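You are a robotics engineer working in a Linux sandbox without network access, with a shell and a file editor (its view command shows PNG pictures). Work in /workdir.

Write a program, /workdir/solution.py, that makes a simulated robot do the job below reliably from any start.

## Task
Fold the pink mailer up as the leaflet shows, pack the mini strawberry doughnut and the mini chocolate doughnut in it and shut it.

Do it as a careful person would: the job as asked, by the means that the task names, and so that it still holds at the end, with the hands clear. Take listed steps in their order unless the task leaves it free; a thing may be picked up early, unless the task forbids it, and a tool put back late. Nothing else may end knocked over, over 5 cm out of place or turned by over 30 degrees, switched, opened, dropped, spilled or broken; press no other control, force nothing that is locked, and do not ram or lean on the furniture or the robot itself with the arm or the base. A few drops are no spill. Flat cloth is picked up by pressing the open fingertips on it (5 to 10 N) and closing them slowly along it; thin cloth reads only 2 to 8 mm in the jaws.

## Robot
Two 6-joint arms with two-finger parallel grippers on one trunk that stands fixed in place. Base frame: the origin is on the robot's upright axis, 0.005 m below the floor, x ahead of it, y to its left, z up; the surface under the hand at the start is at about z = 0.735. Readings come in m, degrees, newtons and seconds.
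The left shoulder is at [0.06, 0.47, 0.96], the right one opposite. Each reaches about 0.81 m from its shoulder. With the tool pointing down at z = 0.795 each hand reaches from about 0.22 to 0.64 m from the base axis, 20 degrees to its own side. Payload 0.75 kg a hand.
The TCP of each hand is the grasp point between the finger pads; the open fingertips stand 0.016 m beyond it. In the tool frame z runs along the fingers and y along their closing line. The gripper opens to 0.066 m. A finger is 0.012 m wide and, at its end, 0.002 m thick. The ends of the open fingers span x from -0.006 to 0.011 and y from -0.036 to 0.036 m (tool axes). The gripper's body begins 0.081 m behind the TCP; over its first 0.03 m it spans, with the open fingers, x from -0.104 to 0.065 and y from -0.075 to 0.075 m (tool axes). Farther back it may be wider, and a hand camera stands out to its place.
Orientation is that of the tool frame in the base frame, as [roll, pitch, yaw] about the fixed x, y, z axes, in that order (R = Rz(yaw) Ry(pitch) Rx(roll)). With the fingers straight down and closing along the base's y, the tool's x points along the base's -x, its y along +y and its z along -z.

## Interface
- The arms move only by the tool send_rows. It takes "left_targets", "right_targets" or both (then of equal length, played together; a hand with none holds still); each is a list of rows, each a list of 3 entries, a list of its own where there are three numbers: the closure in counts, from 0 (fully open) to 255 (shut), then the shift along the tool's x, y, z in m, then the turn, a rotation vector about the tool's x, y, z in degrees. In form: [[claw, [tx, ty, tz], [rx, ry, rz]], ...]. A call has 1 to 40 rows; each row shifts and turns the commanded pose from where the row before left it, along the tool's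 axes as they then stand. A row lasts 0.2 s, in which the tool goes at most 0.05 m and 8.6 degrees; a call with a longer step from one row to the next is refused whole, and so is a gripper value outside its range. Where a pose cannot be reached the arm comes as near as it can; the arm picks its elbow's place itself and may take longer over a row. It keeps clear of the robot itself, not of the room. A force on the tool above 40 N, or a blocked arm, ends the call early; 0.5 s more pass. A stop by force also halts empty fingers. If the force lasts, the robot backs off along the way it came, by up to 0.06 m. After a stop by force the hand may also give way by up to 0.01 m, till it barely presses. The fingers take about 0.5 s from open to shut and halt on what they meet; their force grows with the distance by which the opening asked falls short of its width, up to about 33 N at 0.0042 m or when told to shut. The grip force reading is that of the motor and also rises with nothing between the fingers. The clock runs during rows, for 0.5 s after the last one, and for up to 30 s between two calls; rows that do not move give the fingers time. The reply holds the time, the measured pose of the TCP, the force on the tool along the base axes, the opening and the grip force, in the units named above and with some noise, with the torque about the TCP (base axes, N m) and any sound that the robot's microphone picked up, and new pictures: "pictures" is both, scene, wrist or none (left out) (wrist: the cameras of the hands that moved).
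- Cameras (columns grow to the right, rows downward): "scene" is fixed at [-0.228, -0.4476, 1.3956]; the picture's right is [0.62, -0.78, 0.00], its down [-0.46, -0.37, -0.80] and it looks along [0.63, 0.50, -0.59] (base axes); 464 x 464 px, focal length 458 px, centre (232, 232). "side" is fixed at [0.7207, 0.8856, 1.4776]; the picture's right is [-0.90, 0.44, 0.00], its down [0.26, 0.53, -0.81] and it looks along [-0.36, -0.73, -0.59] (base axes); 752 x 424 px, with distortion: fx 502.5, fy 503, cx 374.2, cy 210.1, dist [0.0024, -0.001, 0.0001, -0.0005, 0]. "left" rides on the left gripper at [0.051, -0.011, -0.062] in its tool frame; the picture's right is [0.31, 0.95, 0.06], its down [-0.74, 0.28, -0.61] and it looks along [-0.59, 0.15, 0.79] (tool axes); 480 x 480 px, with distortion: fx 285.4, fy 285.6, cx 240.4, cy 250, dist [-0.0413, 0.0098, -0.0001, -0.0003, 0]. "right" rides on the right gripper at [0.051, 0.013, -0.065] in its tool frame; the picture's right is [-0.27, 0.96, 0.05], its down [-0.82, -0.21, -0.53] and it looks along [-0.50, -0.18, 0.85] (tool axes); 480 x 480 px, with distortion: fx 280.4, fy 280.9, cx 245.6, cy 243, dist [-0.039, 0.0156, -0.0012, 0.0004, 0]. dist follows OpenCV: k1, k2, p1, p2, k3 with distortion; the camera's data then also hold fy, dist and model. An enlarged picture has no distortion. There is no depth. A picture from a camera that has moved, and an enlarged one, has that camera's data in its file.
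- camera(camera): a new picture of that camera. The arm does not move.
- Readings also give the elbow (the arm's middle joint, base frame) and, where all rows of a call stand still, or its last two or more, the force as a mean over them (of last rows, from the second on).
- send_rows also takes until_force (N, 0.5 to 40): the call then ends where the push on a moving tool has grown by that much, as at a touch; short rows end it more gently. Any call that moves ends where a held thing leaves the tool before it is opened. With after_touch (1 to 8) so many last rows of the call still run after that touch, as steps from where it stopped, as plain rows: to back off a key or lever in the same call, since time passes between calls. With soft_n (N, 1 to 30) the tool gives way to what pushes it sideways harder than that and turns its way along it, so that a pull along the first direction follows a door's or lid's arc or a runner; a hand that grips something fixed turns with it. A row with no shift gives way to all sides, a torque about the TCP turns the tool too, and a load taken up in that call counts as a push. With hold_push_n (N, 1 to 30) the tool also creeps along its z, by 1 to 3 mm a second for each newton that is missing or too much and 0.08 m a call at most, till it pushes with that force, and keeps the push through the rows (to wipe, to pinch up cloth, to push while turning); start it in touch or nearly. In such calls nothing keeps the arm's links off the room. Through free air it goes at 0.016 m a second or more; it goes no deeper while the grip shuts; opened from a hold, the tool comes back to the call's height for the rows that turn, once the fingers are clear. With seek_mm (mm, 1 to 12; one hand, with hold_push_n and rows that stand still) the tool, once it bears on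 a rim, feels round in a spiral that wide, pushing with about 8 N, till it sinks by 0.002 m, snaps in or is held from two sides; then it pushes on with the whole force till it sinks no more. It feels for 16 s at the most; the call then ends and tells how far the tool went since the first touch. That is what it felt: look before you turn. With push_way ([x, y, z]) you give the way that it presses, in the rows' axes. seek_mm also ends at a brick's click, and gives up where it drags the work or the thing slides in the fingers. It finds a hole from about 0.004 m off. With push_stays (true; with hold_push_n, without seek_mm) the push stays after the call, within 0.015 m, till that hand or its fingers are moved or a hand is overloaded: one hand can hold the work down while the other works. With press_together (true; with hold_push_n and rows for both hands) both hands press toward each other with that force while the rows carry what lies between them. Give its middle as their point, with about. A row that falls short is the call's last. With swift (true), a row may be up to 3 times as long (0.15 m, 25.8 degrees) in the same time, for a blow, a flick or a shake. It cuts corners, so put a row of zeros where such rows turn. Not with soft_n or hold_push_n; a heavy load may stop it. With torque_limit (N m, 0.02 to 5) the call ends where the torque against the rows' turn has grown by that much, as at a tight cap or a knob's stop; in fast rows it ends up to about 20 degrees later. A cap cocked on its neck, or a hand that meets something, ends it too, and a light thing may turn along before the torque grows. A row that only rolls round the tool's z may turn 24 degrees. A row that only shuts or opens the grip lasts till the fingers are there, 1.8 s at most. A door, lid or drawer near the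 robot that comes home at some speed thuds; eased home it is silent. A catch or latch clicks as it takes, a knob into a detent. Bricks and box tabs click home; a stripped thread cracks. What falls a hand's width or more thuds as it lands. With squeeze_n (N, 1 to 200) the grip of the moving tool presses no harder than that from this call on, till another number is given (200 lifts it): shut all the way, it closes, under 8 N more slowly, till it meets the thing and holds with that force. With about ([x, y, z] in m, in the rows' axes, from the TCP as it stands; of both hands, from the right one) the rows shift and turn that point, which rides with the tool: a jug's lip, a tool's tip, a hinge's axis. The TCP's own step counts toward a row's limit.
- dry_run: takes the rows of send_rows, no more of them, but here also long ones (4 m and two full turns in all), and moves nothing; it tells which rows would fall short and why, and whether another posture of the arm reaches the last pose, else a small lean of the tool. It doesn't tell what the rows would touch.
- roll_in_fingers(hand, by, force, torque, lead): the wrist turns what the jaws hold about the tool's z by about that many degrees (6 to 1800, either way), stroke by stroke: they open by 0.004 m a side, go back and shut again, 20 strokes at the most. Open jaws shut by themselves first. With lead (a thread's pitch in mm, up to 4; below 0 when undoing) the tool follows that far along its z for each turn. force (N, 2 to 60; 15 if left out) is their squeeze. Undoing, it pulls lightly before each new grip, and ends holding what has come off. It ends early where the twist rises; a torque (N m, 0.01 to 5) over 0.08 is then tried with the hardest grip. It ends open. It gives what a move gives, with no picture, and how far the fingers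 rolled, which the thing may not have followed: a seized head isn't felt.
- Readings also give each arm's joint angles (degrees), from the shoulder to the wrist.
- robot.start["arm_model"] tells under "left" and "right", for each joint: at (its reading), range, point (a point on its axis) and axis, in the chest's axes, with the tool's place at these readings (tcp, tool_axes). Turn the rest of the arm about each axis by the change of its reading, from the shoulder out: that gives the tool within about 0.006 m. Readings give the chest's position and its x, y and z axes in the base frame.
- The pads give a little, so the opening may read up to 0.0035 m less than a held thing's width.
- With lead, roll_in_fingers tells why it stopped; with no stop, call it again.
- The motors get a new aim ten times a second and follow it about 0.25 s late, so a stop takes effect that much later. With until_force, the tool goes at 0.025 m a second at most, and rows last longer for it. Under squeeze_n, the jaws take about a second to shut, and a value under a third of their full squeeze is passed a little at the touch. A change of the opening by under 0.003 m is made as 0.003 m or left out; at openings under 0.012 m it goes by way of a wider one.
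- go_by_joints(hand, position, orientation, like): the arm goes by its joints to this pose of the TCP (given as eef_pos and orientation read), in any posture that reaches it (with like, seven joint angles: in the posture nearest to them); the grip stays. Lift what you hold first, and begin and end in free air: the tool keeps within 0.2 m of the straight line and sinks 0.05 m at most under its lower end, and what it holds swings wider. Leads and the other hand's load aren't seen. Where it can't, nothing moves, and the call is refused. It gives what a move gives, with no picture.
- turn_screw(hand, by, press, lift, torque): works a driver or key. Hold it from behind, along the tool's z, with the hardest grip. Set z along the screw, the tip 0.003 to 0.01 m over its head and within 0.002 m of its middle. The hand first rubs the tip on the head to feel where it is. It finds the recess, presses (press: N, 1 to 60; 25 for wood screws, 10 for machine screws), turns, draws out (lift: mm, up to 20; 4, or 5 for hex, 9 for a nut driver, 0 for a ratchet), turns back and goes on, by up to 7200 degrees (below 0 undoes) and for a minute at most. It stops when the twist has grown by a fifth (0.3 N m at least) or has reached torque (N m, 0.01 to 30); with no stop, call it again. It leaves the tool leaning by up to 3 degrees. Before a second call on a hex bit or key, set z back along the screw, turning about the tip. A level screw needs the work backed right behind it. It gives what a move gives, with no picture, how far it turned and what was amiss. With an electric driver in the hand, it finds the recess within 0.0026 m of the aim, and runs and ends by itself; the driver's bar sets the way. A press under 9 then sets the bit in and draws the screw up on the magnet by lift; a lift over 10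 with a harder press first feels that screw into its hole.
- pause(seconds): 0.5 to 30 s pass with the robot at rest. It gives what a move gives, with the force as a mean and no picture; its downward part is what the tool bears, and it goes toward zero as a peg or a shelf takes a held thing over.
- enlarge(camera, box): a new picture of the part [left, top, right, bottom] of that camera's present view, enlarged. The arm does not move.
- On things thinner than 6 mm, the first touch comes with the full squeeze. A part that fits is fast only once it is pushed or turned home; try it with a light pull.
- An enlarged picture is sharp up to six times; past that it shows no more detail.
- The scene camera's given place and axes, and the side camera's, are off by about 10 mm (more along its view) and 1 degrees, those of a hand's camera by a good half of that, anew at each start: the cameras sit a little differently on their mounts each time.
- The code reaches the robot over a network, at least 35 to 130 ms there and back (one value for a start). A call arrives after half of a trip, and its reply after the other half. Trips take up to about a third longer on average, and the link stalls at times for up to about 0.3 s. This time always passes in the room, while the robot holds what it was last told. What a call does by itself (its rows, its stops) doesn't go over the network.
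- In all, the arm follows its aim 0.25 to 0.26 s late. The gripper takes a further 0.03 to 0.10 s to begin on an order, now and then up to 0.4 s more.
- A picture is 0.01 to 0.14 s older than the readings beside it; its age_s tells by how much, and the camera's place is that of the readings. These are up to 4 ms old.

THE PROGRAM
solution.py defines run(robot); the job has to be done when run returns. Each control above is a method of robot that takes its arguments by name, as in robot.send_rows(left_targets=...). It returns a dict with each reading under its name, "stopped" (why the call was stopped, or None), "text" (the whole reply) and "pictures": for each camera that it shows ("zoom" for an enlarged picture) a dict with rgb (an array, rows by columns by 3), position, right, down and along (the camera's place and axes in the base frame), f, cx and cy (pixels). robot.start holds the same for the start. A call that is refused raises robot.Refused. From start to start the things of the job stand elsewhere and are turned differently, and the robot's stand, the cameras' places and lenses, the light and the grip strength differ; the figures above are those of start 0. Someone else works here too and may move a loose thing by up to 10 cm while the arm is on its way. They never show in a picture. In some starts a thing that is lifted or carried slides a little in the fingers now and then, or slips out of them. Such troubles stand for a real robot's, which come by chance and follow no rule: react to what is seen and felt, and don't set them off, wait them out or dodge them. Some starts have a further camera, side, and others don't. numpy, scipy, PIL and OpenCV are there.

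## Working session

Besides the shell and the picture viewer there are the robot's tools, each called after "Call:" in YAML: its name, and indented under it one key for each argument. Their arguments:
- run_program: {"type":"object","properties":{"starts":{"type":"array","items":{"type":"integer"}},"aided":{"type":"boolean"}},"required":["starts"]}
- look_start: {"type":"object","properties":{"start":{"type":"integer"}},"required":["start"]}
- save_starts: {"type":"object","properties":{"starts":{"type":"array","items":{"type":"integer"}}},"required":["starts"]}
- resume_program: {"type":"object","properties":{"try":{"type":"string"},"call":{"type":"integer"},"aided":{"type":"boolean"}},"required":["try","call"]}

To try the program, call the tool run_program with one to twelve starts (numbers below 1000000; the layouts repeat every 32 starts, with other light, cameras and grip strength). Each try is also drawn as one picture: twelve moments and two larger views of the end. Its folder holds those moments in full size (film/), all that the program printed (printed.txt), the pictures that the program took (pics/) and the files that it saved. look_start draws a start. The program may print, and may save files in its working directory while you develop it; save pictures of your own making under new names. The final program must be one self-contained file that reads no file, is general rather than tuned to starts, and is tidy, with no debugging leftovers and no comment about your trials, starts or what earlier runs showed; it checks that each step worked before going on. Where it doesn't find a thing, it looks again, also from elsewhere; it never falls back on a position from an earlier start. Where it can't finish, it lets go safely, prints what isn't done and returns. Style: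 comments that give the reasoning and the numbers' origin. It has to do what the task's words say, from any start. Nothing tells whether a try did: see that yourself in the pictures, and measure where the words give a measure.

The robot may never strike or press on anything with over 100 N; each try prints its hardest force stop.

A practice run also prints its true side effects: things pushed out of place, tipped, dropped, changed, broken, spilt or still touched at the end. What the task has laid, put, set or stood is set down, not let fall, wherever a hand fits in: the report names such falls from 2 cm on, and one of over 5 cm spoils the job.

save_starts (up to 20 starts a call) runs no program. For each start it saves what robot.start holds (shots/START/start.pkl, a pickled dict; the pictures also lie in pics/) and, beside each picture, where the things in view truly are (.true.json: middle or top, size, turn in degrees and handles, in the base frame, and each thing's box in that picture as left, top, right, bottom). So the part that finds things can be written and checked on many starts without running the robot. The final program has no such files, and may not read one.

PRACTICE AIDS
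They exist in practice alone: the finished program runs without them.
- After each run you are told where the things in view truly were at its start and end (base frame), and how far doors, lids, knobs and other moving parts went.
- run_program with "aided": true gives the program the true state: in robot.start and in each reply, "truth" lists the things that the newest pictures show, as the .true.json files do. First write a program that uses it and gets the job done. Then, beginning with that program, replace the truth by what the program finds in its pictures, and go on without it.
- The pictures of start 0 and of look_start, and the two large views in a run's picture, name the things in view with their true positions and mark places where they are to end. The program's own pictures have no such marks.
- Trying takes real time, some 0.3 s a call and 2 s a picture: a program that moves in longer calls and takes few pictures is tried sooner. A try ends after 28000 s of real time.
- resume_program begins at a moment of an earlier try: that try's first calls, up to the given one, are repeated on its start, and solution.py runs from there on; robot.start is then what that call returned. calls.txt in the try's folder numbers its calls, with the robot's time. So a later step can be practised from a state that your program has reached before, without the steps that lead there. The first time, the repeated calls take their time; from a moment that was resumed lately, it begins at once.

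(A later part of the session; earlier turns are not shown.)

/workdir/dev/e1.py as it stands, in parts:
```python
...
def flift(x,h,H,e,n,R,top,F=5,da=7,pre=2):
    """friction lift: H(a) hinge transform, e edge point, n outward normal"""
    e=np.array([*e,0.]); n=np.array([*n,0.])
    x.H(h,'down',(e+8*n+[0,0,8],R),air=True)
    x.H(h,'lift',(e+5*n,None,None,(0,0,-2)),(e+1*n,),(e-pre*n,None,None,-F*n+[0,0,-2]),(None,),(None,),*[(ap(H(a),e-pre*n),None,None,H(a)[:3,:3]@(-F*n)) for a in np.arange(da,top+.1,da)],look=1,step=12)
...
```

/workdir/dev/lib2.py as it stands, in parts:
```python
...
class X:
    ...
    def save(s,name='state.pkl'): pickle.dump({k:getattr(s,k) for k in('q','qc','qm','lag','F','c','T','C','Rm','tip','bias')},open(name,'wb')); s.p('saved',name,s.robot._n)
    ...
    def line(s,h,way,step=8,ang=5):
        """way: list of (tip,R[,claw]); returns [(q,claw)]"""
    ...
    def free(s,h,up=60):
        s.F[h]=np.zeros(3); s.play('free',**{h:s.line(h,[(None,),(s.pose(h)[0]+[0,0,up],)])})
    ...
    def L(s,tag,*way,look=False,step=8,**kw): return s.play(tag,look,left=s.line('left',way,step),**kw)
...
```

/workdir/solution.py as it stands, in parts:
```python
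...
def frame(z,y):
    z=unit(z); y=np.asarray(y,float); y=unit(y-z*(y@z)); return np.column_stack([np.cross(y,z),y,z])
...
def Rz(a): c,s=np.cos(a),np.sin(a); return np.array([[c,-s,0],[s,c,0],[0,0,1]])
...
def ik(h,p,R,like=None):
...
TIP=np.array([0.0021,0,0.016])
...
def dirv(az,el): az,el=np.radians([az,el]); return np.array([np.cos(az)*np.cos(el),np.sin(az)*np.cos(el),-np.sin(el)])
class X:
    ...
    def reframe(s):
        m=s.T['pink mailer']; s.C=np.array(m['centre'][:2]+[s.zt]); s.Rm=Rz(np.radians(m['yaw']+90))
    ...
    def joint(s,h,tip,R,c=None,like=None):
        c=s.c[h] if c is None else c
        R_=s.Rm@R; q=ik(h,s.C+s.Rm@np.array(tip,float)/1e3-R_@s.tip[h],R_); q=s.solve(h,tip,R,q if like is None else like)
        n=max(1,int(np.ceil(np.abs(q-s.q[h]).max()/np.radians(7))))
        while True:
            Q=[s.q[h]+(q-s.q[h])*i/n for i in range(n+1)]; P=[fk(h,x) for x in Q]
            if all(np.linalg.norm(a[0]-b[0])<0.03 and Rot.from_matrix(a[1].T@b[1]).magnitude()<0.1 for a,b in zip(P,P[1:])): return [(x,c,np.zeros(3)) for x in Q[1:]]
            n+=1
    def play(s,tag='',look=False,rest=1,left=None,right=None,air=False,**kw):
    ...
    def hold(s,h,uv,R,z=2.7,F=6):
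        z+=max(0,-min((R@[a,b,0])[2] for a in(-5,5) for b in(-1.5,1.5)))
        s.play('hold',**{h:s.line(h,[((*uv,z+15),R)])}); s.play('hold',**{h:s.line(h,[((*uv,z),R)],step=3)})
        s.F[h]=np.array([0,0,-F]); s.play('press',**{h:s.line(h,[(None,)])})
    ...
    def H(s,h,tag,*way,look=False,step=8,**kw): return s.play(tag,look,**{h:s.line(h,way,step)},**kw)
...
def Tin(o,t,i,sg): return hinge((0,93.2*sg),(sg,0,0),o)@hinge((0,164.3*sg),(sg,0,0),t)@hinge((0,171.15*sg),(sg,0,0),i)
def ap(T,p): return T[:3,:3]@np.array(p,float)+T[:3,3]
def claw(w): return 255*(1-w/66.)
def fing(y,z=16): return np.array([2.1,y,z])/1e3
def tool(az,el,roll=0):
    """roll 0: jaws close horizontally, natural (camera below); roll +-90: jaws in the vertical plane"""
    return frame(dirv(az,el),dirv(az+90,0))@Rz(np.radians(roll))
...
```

View /workdir/pics/leaf.png

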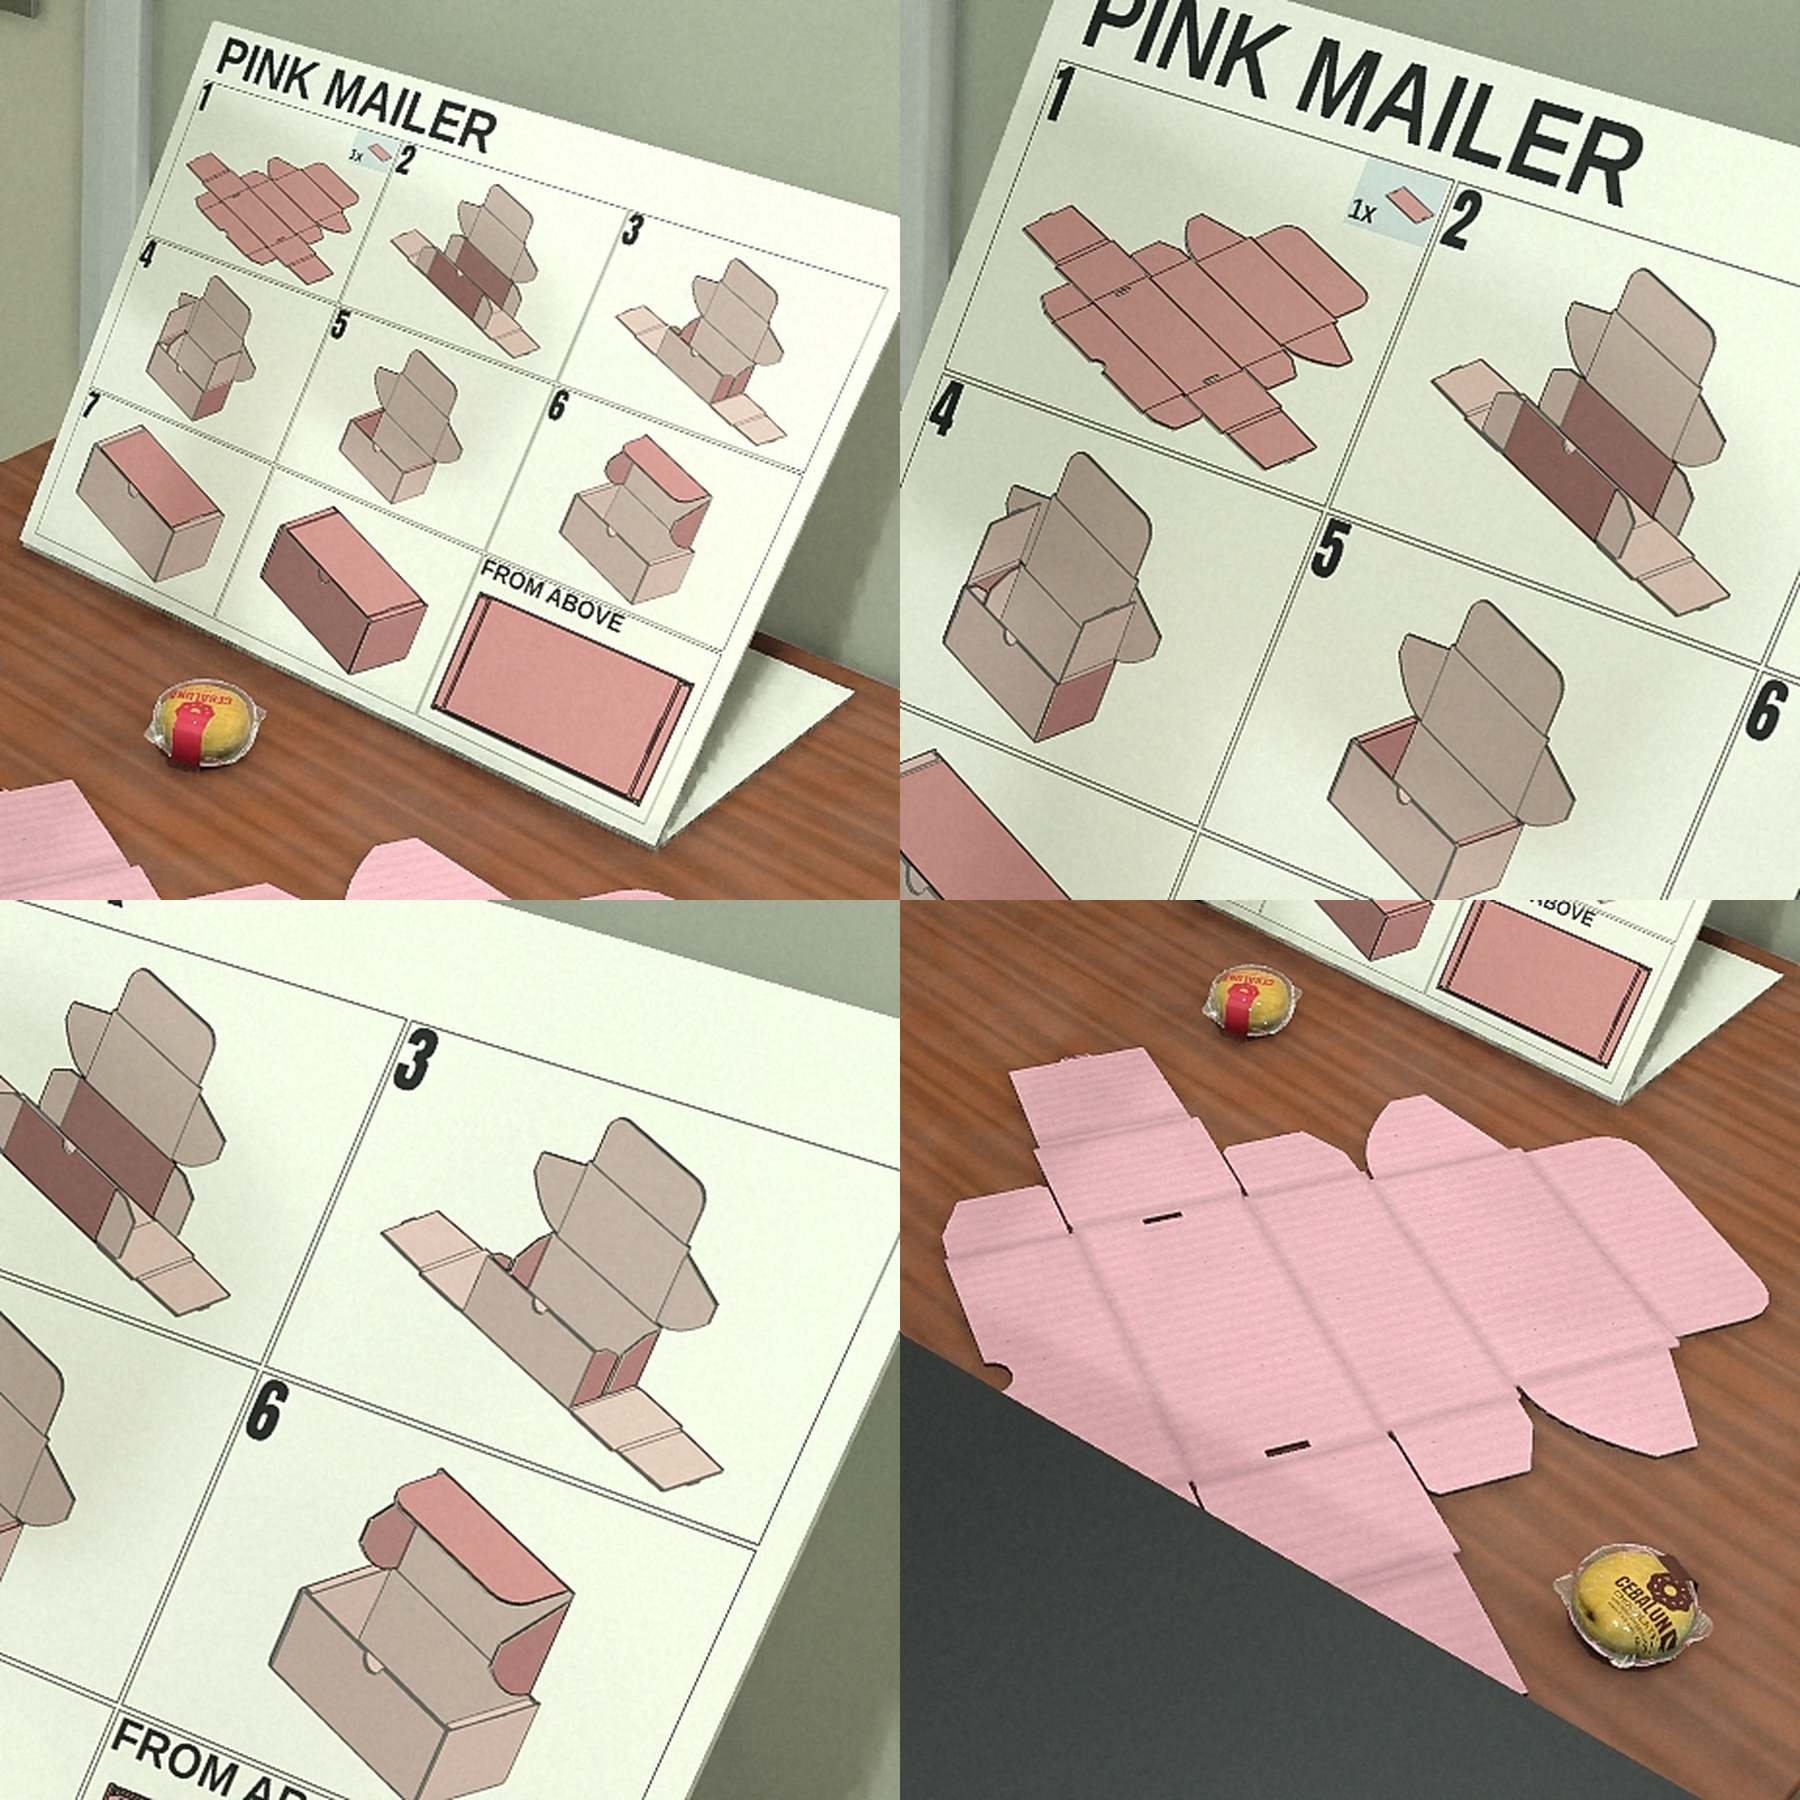

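```bash
cd /workdir; python3 -c "
import json
for t in json.load(open('shots/12/pics/000_scene.true.json'))['things']: print(t)
" | cut -c1-520 | head -40; ls runs/028_start12; cat runs/028_start12/printed.txt | head
```

```text
{'name': 'pink mailer', 'centre': [0.35, -0.019, 0.722], 'size': [0.186, 0.095, 0.003], 'yaw': -85.0, 'tilt': 0, 'foot_top_z': [0.72, 0.723], 'box': [201, 252, 299, 312]}
{'name': 'mini strawberry doughnut', 'centre': [0.432, 0.297, 0.735], 'size': [0.051, 0.051, 0.029], 'yaw': 90.0, 'tilt': 0, 'foot_top_z': [0.72, 0.749], 'box': [70, 302, 102, 328]}
{'name': 'pink mailer inside', 'top': [0.354, -0.019, 0.723], 'size': [0.142, 0.068], 'yaw': -85.0}
{'name': 'mini chocolate doughnut', 'centre': [0.451, -0.253, 0.735], 'size': [0.051, 0.051, 0.029], 'yaw': 1.0, 'tilt': 0, 'foot_top_z': [0.72, 0.749], 'box': [291, 211, 311, 227]}
{'name': 'pink mailer right outer wall', 'centre': [0.36, -0.148, 0.722], 'moves': 'turns', 'axis': [-1.0, -0.08, 0.0], 'pivot': [0.357, -0.112, 0.722], 'now': -0.0, 'shut_open': [90.0, 0.0], 'box': [268, 240, 322, 272]}
{'name': 'pink mailer right front ear', 'centre': [0.278, -0.136, 0.722], 'handles': [[0.282, -0.15, 0.722]], 'moves': 'turns', 'axis': [-1.0, -0.08, 0.0], 'pivot': [0.274, -0.115, 0.722], 'now': -0.0, 'shut_open': [90.0, 0.0], 'box': [299, 266, 328, 282]}
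{'name': 'pink mailer right wall top', 'centre': [0.363, -0.186, 0.722], 'moves': 'turns', 'axis': [-1.0, -0.08, 0.0], 'pivot': [0.363, -0.183, 0.722], 'now': -0.0, 'shut_open': [90.0, 0.0], 'box': [291, 240, 322, 258]}
{'name': 'pink mailer right inner wall', 'centre': [0.366, -0.224, 0.722], 'handles': [[0.369, -0.251, 0.722]], 'moves': 'turns', 'axis': [-1.0, -0.08, 0.0], 'pivot': [0.364, -0.19, 0.722], 'now': -0.0, 'shut_open': [90.0, 0.0], 'box': [292, 230, 340, 257]}
{'name': 'pink mailer left inner wall', 'centre': [0.333, 0.186, 0.722], 'handles': [[0.331, 0.213, 0.722]], 'moves': 'turns', 'axis': [1.0, 0.08, 0.0], 'pivot': [0.336, 0.152, 0.722], 'now': -0.0, 'shut_open': [90.0, 0.0], 'box': [138, 304, 197, 350]}
{'name': 'pink mailer left wall top', 'centre': [0.336, 0.148, 0.722], 'moves': 'turns', 'axis': [1.0, 0.08, 0.0], 'pivot': [0.336, 0.145, 0.722], 'now': -0.0, 'shut_open': [90.0, 0.0], 'box': [169, 303, 199, 331]}
{'name': 'pink mailer right back ear', 'centre': [0.44, -0.123, 0.722], 'handles': [[0.437, -0.138, 0.722]], 'moves': 'turns', 'axis': [-1.0, -0.08, 0.0], 'pivot': [0.44, -0.102, 0.722], 'now': 0.0, 'shut_open': [90.0, 0.0], 'box': [247, 235, 278, 252]}
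{'name': 'pink mailer left outer wall', 'centre': [0.339, 0.11, 0.722], 'moves': 'turns', 'axis': [1.0, 0.08, 0.0], 'pivot': [0.342, 0.074, 0.722], 'now': -0.0, 'shut_open': [90.0, 0.0], 'box': [170, 286, 231, 331]}
{'name': 'pink mailer front wall', 'centre': [0.267, -0.026, 0.722], 'moves': 'turns', 'axis': [-0.08, 1.0, 0.0], 'pivot': [0.302, -0.023, 0.722], 'now': -0.0, 'shut_open': [90.0, 0.0], 'box': [232, 273, 313, 319]}
{'name': 'pink mailer left front ear', 'centre': [0.26, 0.085, 0.722], 'handles': [[0.262, 0.1, 0.722]], 'moves': 'turns', 'axis': [1.0, 0.08, 0.0], 'pivot': [0.259, 0.064, 0.722], 'now': -0.0, 'shut_open': [90.0, 0.0], 'box': [217, 312, 241, 329]}
{'name': 'pink mailer left back ear', 'centre': [0.422, 0.098, 0.722], 'handles': [[0.417, 0.112, 0.722]], 'moves': 'turns', 'axis': [1.0, 0.08, 0.0], 'pivot': [0.426, 0.077, 0.722], 'now': 0.0, 'shut_open': [90.0, 0.0], 'box': [170, 269, 201, 294]}
{'name': 'pink mailer back wall', 'centre': [0.433, -0.012, 0.722], 'moves': 'turns', 'axis': [0.08, -1.0, 0.0], 'pivot': [0.397, -0.015, 0.722], 'now': -0.0, 'shut_open': [90.0, 0.0], 'box': [183, 239, 266, 286]}
calls.txt
film
film.png
log.txt
pics
printed.txt
solution.py
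```

```bash
cd /workdir; cat > dev/top.py <<'E'
import pickle,json,sys,numpy as np,cv2
def proj(c,P):
    d=(P-c['position'])@np.column_stack([c['right'],c['down'],c['along']]); z=np.maximum(d[...,2],1e-3)
    return (d[...,0]/z*c['f']+c['cx']).astype('f4'),(d[...,1]/z*c['f']+c['cy']).astype('f4')
T=[]
for s in range(32):
    st=pickle.load(open(f'shots/{s}/start.pkl','rb')); P=st['pictures']
    th={}
    for cn in P:
        for t in json.load(open(f'shots/{s}/pics/000_{cn}.true.json'))['things']: th[t['name']]=t
    m=th['pink mailer']; zt=m['foot_top_z'][0]
    X,Y=np.meshgrid(np.arange(.85,.05,-.004),np.arange(.7,-.7,-.004),indexing='ij'); W=np.stack([X,Y,X*0+zt],-1)
    c=P.get('side') or P['scene']
    im=cv2.remap(c['rgb'],*proj(c,W),cv2.INTER_LINEAR)
    for x in(.168,.5,.6): cv2.line(im,(0,int((.85-x)/.004)),(350,int((.85-x)/.004)),(0,255,255),1)
    cv2.line(im,(175,0),(175,200),(0,255,255),1)
    for n,t in th.items():
        if 'dough' in n: cv2.circle(im,(int((.7-t['centre'][1])/.004),int((.85-t['centre'][0])/.004)),7,(0,255,0),1)
    cv2.putText(im,str(s),(3,18),0,.7,(255,255,0),2); T.append(im)
cv2.imwrite('pics/top.png',np.vstack([np.hstack(T[i:i+4]) for i in range(0,32,4)])[...,::-1])
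E
python3 dev/top.py
```

```text
(no output)
```

View /workdir/pics/top.png

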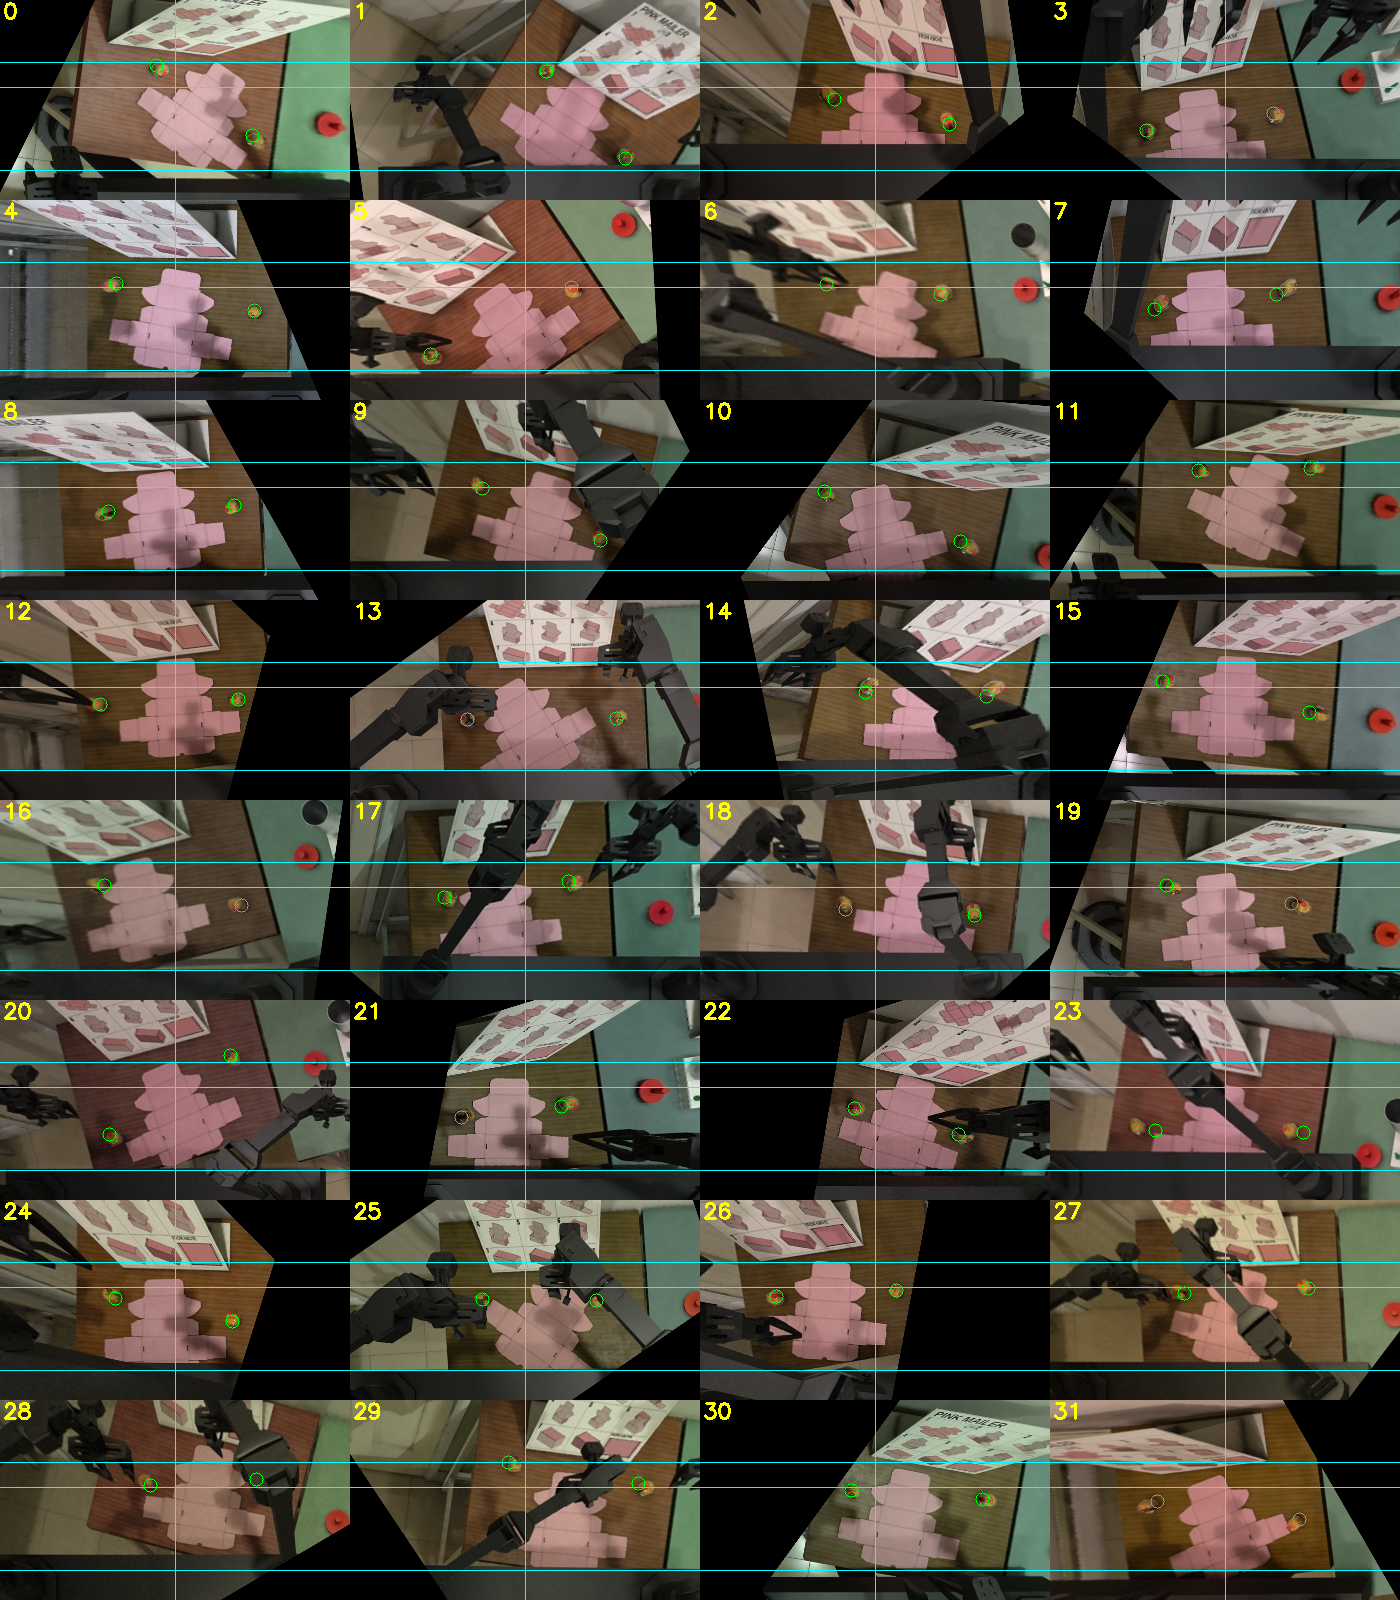

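```bash
cd /workdir; cat > dev/e2.py <<'E'
def side(x,h,g,sg,hold=True):
    m=np.array([1,sg,1]); RS=frame(dirv(-90*sg,84),[0,1,0]); x.tip[h]=fing(33*sg); x.tip[g]=TIP
    if hold:
        RH=tool(80*sg,62)
        x.play('over',**{h:x.joint(h,(0,252*sg,60),RS,0),g:x.joint(g,(0,-60*sg,60),RH,255)},air=True)
        x.hold(g,(0,-60*sg),RH,F=14)
    flift(x,h,lambda a:Tin(0,a*.5,a*.5,sg),(25,240.7*sg),(0,sg),RS,70,F=5,pre=2)
    x.H(h,'off',(None,None,None,O),((0,250*sg,90),),look=1)
    x.tip[h]=fing(0); x.reframe()
    if x.T['LR'[sg<0]+'top']['now']+x.T['LR'[sg<0]+'in']['now']<15: return
    Re=lambda el:frame(dirv(-90*sg,el),[0,1,0])
    def S(o,t,s,el,w=0,f=0):
        T=Tin(o,min(t/2,14),t-min(t/2,14),sg)
        return ap(T,(0,(171.15+s)*sg,-1))+Re(el)[:,1]*sg*w/2,Re(el),claw(w),T[:3,2]*f
    x.H(h,'under',((0,255*sg,30),Re(42),255),((0,250*sg,6),),((0,222*sg,6),),look=1)
    def U(o,t,s,el,w=0,f=0):
        p,R,c,F=S(o,t,s,el,0,f); return p-R[:,1]*sg*w/2,R,claw(w),F
    x.H(h,'up',S(25,15,42,35),S(45,30,40,25),U(55,40,40,25,66),look=1)
    x.H(h,'up',U(70,55,40,28,66),U(85,70,40,35,66),look=2)
    return S,U,Re
E
(cat dev/e1.py dev/e2.py; cat <<'E'
def run(robot):
    x=X(robot,12); print(frame(dirv(-90,42),[0,1,0]),frame(dirv(-90,84),[0,1,0]))
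E
) | dev/mk; python3 -c "
exec(open('solution.py').read())
print(frame(dirv(-90,42),[0,1,0]),frame(dirv(-90,84),[0,1,0]),tool(-90,42,90),sep='\n')"
```

```text
[[-1.   0.   0. ]
 [ 0.   0.7 -0.7]
 [-0.  -0.7 -0.7]]
[[-1.   0.   0. ]
 [ 0.   1.  -0.1]
 [-0.  -0.1 -1. ]]
[[ 1.   0.   0. ]
 [ 0.  -0.7 -0.7]
 [-0.   0.7 -0.7]]
```

```bash
cd /workdir; python3 - <<'E'
s=open('dev/e2.py').read()
s=s[:s.index("    def U(")]+'''    x.H(h,'up',S(25,15,42,35),S(45,30,40,25),S(55,40,40,25,66,1),look=1)
    x.H(h,'up',S(70,55,40,28,66,2),S(85,70,40,40,66,2),look=1)
    x.H(h,'up',S(90,95,40,45,64,2),look=2)
    x.H(h,'up',S(90,112,40,55,50,2),S(90,130,42,65,41,2),look=1,step=4)
    x.H(h,'up',S(90,150,48,80,30,2),look=1,step=4)
    x.H(h,'up',S(90,170,52,90,15,1),look=2,step=4,rest=3)
    x.H(h,'pinch',((0,90*sg,22),None,255,O),look=2,step=4,rest=5)
    x.save('pinch.pkl')
'''
open('dev/e2.py','w').write(s)
E
(cat dev/e1.py dev/e2.py; cat <<'E'
def run(robot):
    x=X(robot,12); side(x,'left','right',1)
    x.L('press',(None,None,None,(0,0,-8)),rest=3,look=1)
    x.L('press',(None,None,None,(0,0,-16)),rest=3,look=1)
    x.L('open',(None,None,claw(40),O),rest=4,look=1)
    x.L('out',((0,90,110),),look=2)
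E
) | dev/mk
```

```text
(no output)
```

Call:
run_program:
  starts: [12]
  aided: true

```text
start 12: the program ran to its end; ended at 50 s after 29 calls; force stops 0; side effects: gift is still touched; picture: runs/029_start12/film.png
truly, at the start (base frame, m): pink mailer middle [0.35, -0.019, 0.722], turned -85.0 degrees; mini strawberry doughnut middle [0.432, 0.297, 0.735], turned 90.0 degrees; pink mailer inside top [0.354, -0.019, 0.723], turned -85.0 degrees; mini chocolate doughnut middle [0.451, -0.253, 0.735], turned 1.0 degrees; pink mailer right outer wall middle [0.36, -0.148, 0.722], turned to -0.0 degrees (shut 90.0, open 0.0); pink mailer right front ear middle [0.278, -0.136, 0.722], turned to -0.0 degrees (shut 90.0, open 0.0); pink mailer right wall top middle [0.363, -0.186, 0.722], turned to -0.0 degrees (shut 90.0, open 0.0); pink mailer right inner wall middle [0.366, -0.224, 0.722], turned to -0.0 degrees (shut 90.0, open 0.0); pink mailer left inner wall middle [0.333, 0.186, 0.722], turned to -0.0 degrees (shut 90.0, open 0.0); pink mailer left wall top middle [0.336, 0.148, 0.722], turned to -0.0 degrees (shut 90.0, open 0.0); pink mailer right back ear middle [0.44, -0.123, 0.722], turned to 0.0 degrees (shut 90.0, open 0.0); pink mailer left outer wall middle [0.339, 0.11, 0.722], turned to -0.0 degrees (shut 90.0, open 0.0); pink mailer front wall middle [0.267, -0.026, 0.722], turned to -0.0 degrees (shut 90.0, open 0.0); pink mailer left front ear middle [0.26, 0.085, 0.722], turned to -0.0 degrees (shut 90.0, open 0.0); pink mailer left back ear middle [0.422, 0.098, 0.722], turned to 0.0 degrees (shut 90.0, open 0.0); pink mailer back wall middle [0.433, -0.012, 0.722], turned to -0.0 degrees (shut 90.0, open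 0.0)
truly, at the end (base frame, m): pink mailer middle [0.351, -0.019, 0.722], turned -85.0 degrees; mini strawberry doughnut middle [0.432, 0.297, 0.735], turned 90.0 degrees; pink mailer inside top [0.355, -0.018, 0.723], turned -85.0 degrees; mini chocolate doughnut middle [0.451, -0.253, 0.735], turned 1.0 degrees; pink mailer left inner wall middle [0.342, 0.088, 0.798], turned to 92.4 degrees (shut 90.0, open 0.0); pink mailer right outer wall middle [0.361, -0.147, 0.722], turned to 0.1 degrees (shut 90.0, open 0.0); pink mailer left wall top middle [0.339, 0.119, 0.782], turned to 12.1 degrees (shut 90.0, open 0.0); pink mailer right back ear middle [0.441, -0.122, 0.722], turned to 0.1 degrees (shut 90.0, open 0.0); pink mailer right front ear middle [0.279, -0.136, 0.722], turned to 0.1 degrees (shut 90.0, open 0.0); pink mailer left outer wall middle [0.341, 0.096, 0.75], turned to 52.7 degrees (shut 90.0, open 0.0); pink mailer right wall top middle [0.365, -0.186, 0.722], turned to 0.0 degrees (shut 90.0, open 0.0); pink mailer back wall middle [0.433, -0.012, 0.722], turned to 0.0 degrees (shut 90.0, open 0.0); pink mailer front wall middle [0.268, -0.026, 0.722], turned to 0.0 degrees (shut 90.0, open 0.0); pink mailer right inner wall middle [0.368, -0.224, 0.722], turned to 0.0 degrees (shut 90.0, open 0.0); pink mailer left back ear middle [0.423, 0.098, 0.722], turned to 0.0 degrees (shut 90.0, open 0.0); pink mailer left front ear middle [0.26, 0.085, 0.722], turned to 0.0 degrees (shut 90.0, open 0.0)
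truly, parts that move: pink mailer right outer wall turns from 90 (shut) to 0 (open) degrees: -0 at the start, -0 to 0.1 on the way, 0.1 at the end; pink mailer right front ear turns from 90 (shut) to 0 (open) degrees: -0 at the start, -0 to 0.1 on the way, 0.1 at the end; pink mailer right wall top turns from 90 (shut) to 0 (open) degrees: -0 at the start, -0 to -0 on the way, 0 at the end; pink mailer right inner wall turns from 90 (shut) to 0 (open) degrees: -0 at the start, -0 to -0 on the way, 0 at the end; pink mailer left inner wall turns from 90 (shut) to 0 (open) degrees: -0 at the start, -0 to 154.4 on the way, 92.4 at the end; pink mailer left wall top turns from 90 (shut) to 0 (open) degrees: -0 at the start, -0.8 to 25.9 on the way, 12.1 at the end; pink mailer right back ear turns from 90 (shut) to 0 (open) degrees: 0 at the start, 0 to 0.1 on the way, 0.1 at the end; pink mailer left outer wall turns from 90 (shut) to 0 (open) degrees: -0 at the start, -0 to 96.1 on the way, 52.7 at the end
```

```bash
cd /workdir; dev/last 4 400
```

```text
/workdir/runs/029_start12
lift #9 l at[24 197 67] e[-0.6 2.4 -1.5] w66.1 | box [1 -0.1 1.5] -85.0 0 Lin=56 Ltop=12
off #10 l at[1 249 90] e[0.6 -1.3 -0.4] w66.1 | box [1 -0.1 1.5] -85.0 0 Lin=25 Ltop=-1
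under #11 l at[3 222 5] e[3 0.1 -0.8] w0.0 | box [0 0 1.5] -85.0 0 Lin=28 Ltop=2
up #12 l at[1 150 77] e[0.9 0.5 0.5] w66.1 | box [0 0 1.5] -85.0 0 Lin=47 Lout=48 Ltop=9
up #13 l at[-0 85 73] e[-0 0.3 0.1] w66.1 | box [0 0 1.5] -85.0 0 Lin=57 Lout=84 Ltop=12
up #14 l at[-0 75 53] e[-0.1 1 -2] w66.1 | box [0 0 1.5] -85.0 0 Lin=82 Lout=90 Ltop=13
up #17 l at[-1 79 43] e[-0.6 2.1 -1.8] w40.9 | box [0 0 1.5] -85.0 0 Lin=121 Lout=88 Ltop=10
up #18 l at[2 84 34] e[1.6 3.5 -1.7] w28.3 | box [0 0 1.5] -85.0 0 Lin=143 Lout=86 Ltop=9
up #19 l at[2 90 29] e[2.4 1.9 0.6] w15.1 | box [0 0 1.5] -85.0 0 Lin=154 Lout=87 Ltop=15
pinch #22 l at[3 89 28] e[2.6 -1.2 6.3] w5.9 | box [0 0 1.5] -85.0 0 Lin=154 Lout=96 Ltop=26
saved pinch.pkl 24
press #25 l at[3 90 28] e[2.5 0.2 6.1] w5.0 | box [0 0 1.5] -85.0 0 Lin=154 Lout=93 Ltop=26
press #26 l at[3 91 28] e[2.6 0.6 6.1] w5.0 | box [0 0 1.5] -85.0 0 Lin=154 Lout=93 Ltop=26
open #27 l at[-1 96 14] e[-0.6 6.3 -8.2] w40.3 | box [0 0 1.5] -85.0 0 Lin=148 Lout=69 Ltop=17
out #28 l at[2 91 109] e[2.1 1 -1] w40.0 | box [0 0 1.5] -85.0 0 Lin=92 Lout=53 Ltop=12
```

View /workdir/pics/m.png

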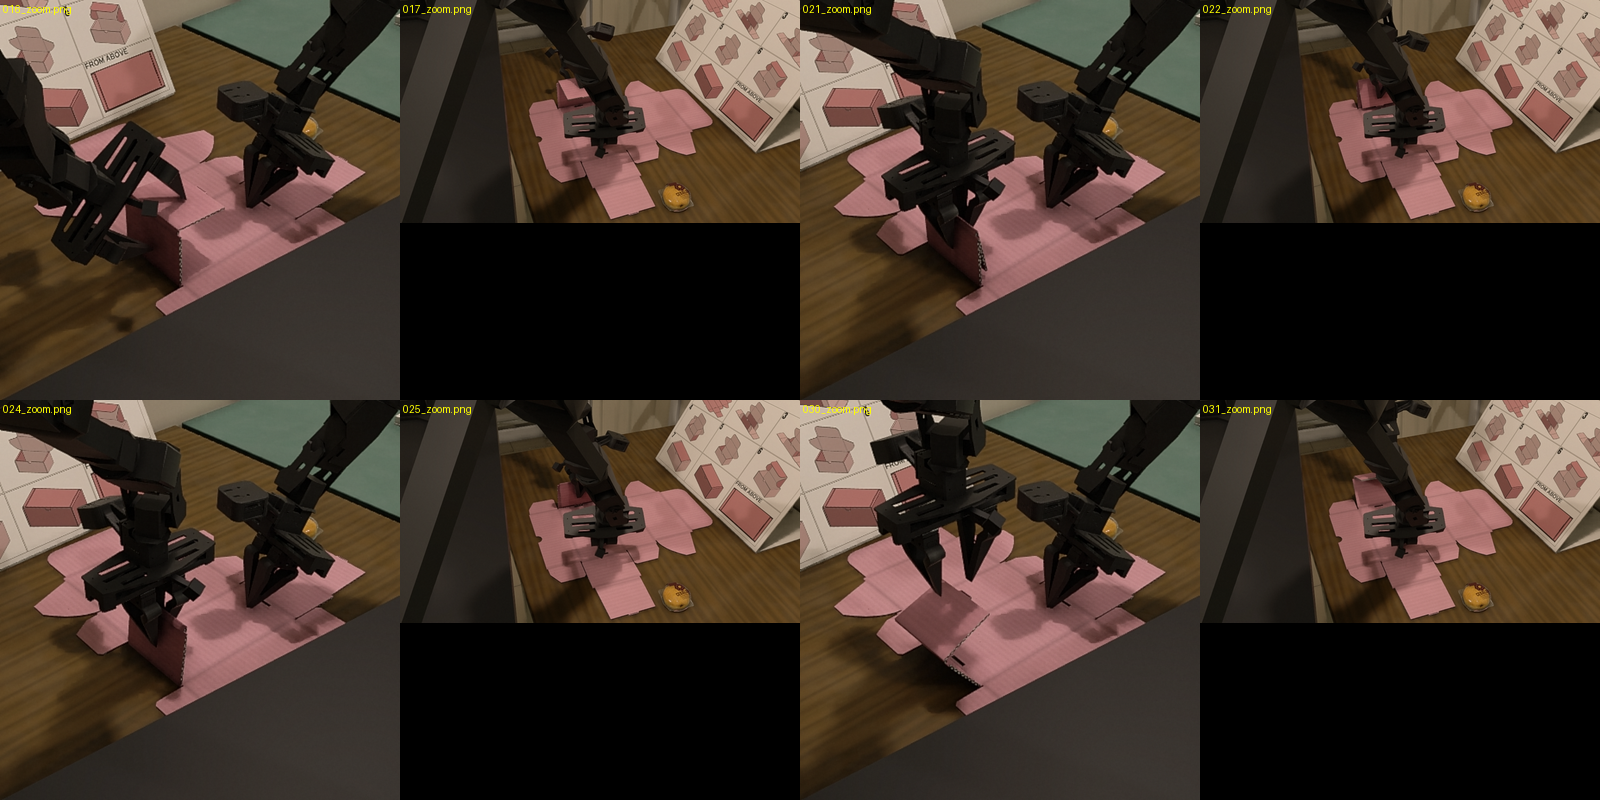

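```bash
cd /workdir; (cat dev/e1.py dev/e2.py; cat <<'E'
def run(robot):
    x=X(robot,12,'029_start12/pinch.pkl')
    x.L('hold',((0,89,27),),look=1)
    x.free('right',40)
    x.R('go',((30,-40,90),tool(110,40)),((38,60,95),tool(120,25)),((36,91,90),),air=True)
    x.R('press',((36,91,79),),look=2)
    x.L('loose',(None,None,claw(10)),rest=3,look=1)
    x.R('press',((36,89,77),None,None,(0,-1,-5)),look=1,rest=3)
    x.R('press',((36,87,74),None,None,(0,-2,-10)),look=1,rest=3)
    x.R('press',((36,87,72),None,None,(0,-3,-16)),look=2,rest=3)
    x.free('right',20); x.R('away',((38,0,120),),look=1)
    x.L('open',(None,None,claw(40),O),rest=4,look=1)
    x.L('out',((0,90,110),),look=2)
E
) | dev/mk
```

```text
(no output)
```

Call:
resume_program:
  try: "029_start12"
  call: 24
  aided: true

```text
start 12: the program crashed; ended at 53 s after 3 calls; force stops 0; side effects: gift left side is still touched; gift left inner is still touched; picture: runs/030_start12/film.png
truly, at the start (base frame, m): pink mailer middle [0.35, -0.019, 0.722], turned -85.0 degrees; mini strawberry doughnut middle [0.432, 0.297, 0.735], turned 90.0 degrees; pink mailer inside top [0.354, -0.019, 0.723], turned -85.0 degrees; mini chocolate doughnut middle [0.451, -0.253, 0.735], turned 1.0 degrees; pink mailer right outer wall middle [0.36, -0.148, 0.722], turned to -0.0 degrees (shut 90.0, open 0.0); pink mailer right front ear middle [0.278, -0.136, 0.722], turned to -0.0 degrees (shut 90.0, open 0.0); pink mailer right wall top middle [0.363, -0.186, 0.722], turned to -0.0 degrees (shut 90.0, open 0.0); pink mailer right inner wall middle [0.366, -0.224, 0.722], turned to -0.0 degrees (shut 90.0, open 0.0); pink mailer left inner wall middle [0.333, 0.186, 0.722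], turned to -0.0 degrees (shut 90.0, open 0.0); pink mailer left wall top middle [0.336, 0.148, 0.722], turned to -0.0 degrees (shut 90.0, open 0.0); pink mailer right back ear middle [0.44, -0.123, 0.722], turned to 0.0 degrees (shut 90.0, open 0.0); pink mailer left outer wall middle [0.339, 0.11, 0.722], turned to -0.0 degrees (shut 90.0, open 0.0); pink mailer front wall middle [0.267, -0.026, 0.722], turned to -0.0 degrees (shut 90.0, open 0.0); pink mailer left front ear middle [0.26, 0.085, 0.722], turned to -0.0 degrees (shut 90.0, open 0.0); pink mailer left back ear middle [0.422, 0.098, 0.722], turned to 0.0 degrees (shut 90.0, open 0.0); pink mailer back wall middle [0.433, -0.012, 0.722], turned to -0.0 degrees (shut 90.0, open 0.0)
truly, at the end (base frame, m): pink mailer middle [0.349, -0.02, 0.722], turned -85.0 degrees; mini strawberry doughnut middle [0.432, 0.297, 0.735], turned 90.0 degrees; pink mailer inside top [0.353, -0.02, 0.723], turned -85.0 degrees; mini chocolate doughnut middle [0.451, -0.253, 0.735], turned 1.0 degrees; pink mailer left inner wall middle [0.342, 0.069, 0.764], turned to 154.1 degrees (shut 90.0, open 0.0); pink mailer left outer wall middle [0.341, 0.072, 0.758], turned to 90.5 degrees (shut 90.0, open 0.0); pink mailer left wall top middle [0.342, 0.071, 0.796], turned to 25.9 degrees (shut 90.0, open 0.0); pink mailer left back ear middle [0.421, 0.097, 0.722], turned to 0.0 degrees (shut 90.0, open 0.0); pink mailer left front ear middle [0.259, 0.083, 0.722], turned to 0.0 degrees (shut 90.0, open 0.0); pink mailer back wall middle [0.432, -0.013, 0.722], turned to -0.0 degrees (shut 90.0, open 0.0); pink mailer front wall middle [0.267, -0.027, 0.722], turned to 0.0 degrees (shut 90.0, open 0.0); pink mailer left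 lid wing middle [0.503, 0.101, 0.722], turned to 0.0 degrees (shut 90.0, open 0.0); pink mailer lid middle [0.513, -0.007, 0.722], turned to 0.0 degrees (shut 90.0, open 0.0); pink mailer right back ear middle [0.44, -0.124, 0.722], turned to 0.1 degrees (shut 90.0, open 0.0); pink mailer right front ear middle [0.277, -0.137, 0.722], turned to 0.1 degrees (shut 90.0, open 0.0); pink mailer right outer wall middle [0.36, -0.149, 0.722], turned to 0.0 degrees (shut 90.0, open 0.0)
truly, parts that move: pink mailer right outer wall turns from 90 (shut) to 0 (open) degrees: -0 at the start, -0 to 0.1 on the way, 0 at the end; pink mailer right front ear turns from 90 (shut) to 0 (open) degrees: -0 at the start, -0 to 0.1 on the way, 0.1 at the end; pink mailer right wall top turns from 90 (shut) to 0 (open) degrees: -0 at the start, -0 to -0 on the way, -0 at the end; pink mailer right inner wall turns from 90 (shut) to 0 (open) degrees: -0 at the start, -0 to -0 on the way, -0 at the end; pink mailer left inner wall turns from 90 (shut) to 0 (open) degrees: -0 at the start, -0 to 154.4 on the way, 154.1 at the end; pink mailer left wall top turns from 90 (shut) to 0 (open) degrees: -0 at the start, -0.8 to 25.9 on the way, 25.9 at the end; pink mailer right back ear turns from 90 (shut) to 0 (open) degrees: 0 at the start, 0 to 0.1 on the way, 0.1 at the end; pink mailer left outer wall turns from 90 (shut) to 0 (open) degrees: -0 at the start, -0 to 96.1 on the way, 90.5 at the end
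Traceback (most recent call last):
  File "solution.py", line 263, in run
    x.R('press',((36,91,79),),look=2)
    ~~~^^^^^^^^^^^^^^^^^^^^^^^^^^^^^^
  File "solution.py", line 162, in R
    def R(s,tag,*way,look=False,step=8,**kw): return s.play(tag,look,right=s.line('right',way,step),**kw)
                                                                           ~~~~~~^^^^^^^^^^^^^^^^^^
  File "solution.py", line 96, in line
    q=s.solve(h,p0+(p1-p0)*i/n,R0@Rot.from_rotvec(rv*i/n).as_matrix(),q); out.append((q,c+(c1-c)*i/n,F+(F1-F)*i/n))
  File "solution.py", line 84, in solve
    if (q<LO).any() or (q>HI).any() or q[2]<A1+0.03: s.p('!! limit',h,tip,np.degrees(q)); raise RuntimeError('limit')
                                                                                          ^^^^^^^^^^^^^^^^^^^^^^^^^^^
RuntimeError: limit
```

```bash
cd /workdir; dev/last 6 300
```

```text
/workdir/runs/030_start12
hold #2 l at[3 92 28] e[2.5 2.6 0.9] w4.8 | box [0 0 1.5] -85.0 0 Lin=154 Lout=91 Ltop=26
!! limit right [36 91 84.5] [41.9 69 43.1 67.9 75.2 -107.1]
```

```bash
cd /workdir; (cat dev/e1.py dev/e2.py; cat <<'E'
def run(robot):
    x=X(robot,12,'029_start12/pinch.pkl')
    x.L('hold',((-3,87,27),),look=1)
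    x.free('right',40)
    x.R('go',((30,-40,90),tool(100,40)),((42,60,95),tool(108,22)),((42,90,90),),air=True)
    x.R('press',((42,90,79),),look=2)
    x.L('loose',(None,None,claw(11)),rest=3,look=1)
    x.R('press',((42,89,77),None,None,(0,-1,-5)),look=1,rest=3)
    x.R('press',((42,87,74),None,None,(0,-2,-10)),look=1,rest=3)
    x.R('press',((42,87,72),None,None,(0,-3,-16)),look=2,rest=3)
    x.free('right',20); x.R('away',((38,0,120),),look=1)
    x.L('open',(None,None,claw(40),O),rest=4,look=1)
    x.L('out',((0,90,110),),look=2)
E
) | dev/mk; python3 -c "
exec(open('solution.py').read())
for p in((42,90,79),(42,87,72)):
  R=Rz(np.radians(5))@tool(108,22); print(np.degrees(ik('right',np.array([.35,-.019,.72])+Rz(np.radians(5))@p/1e3-R@TIP,R)))"
```

```text
[  41.9   61.5   62.7   80.9   62.7 -118.3]
[  41.6   62.1   63.    81.2   62.7 -119.4]
```

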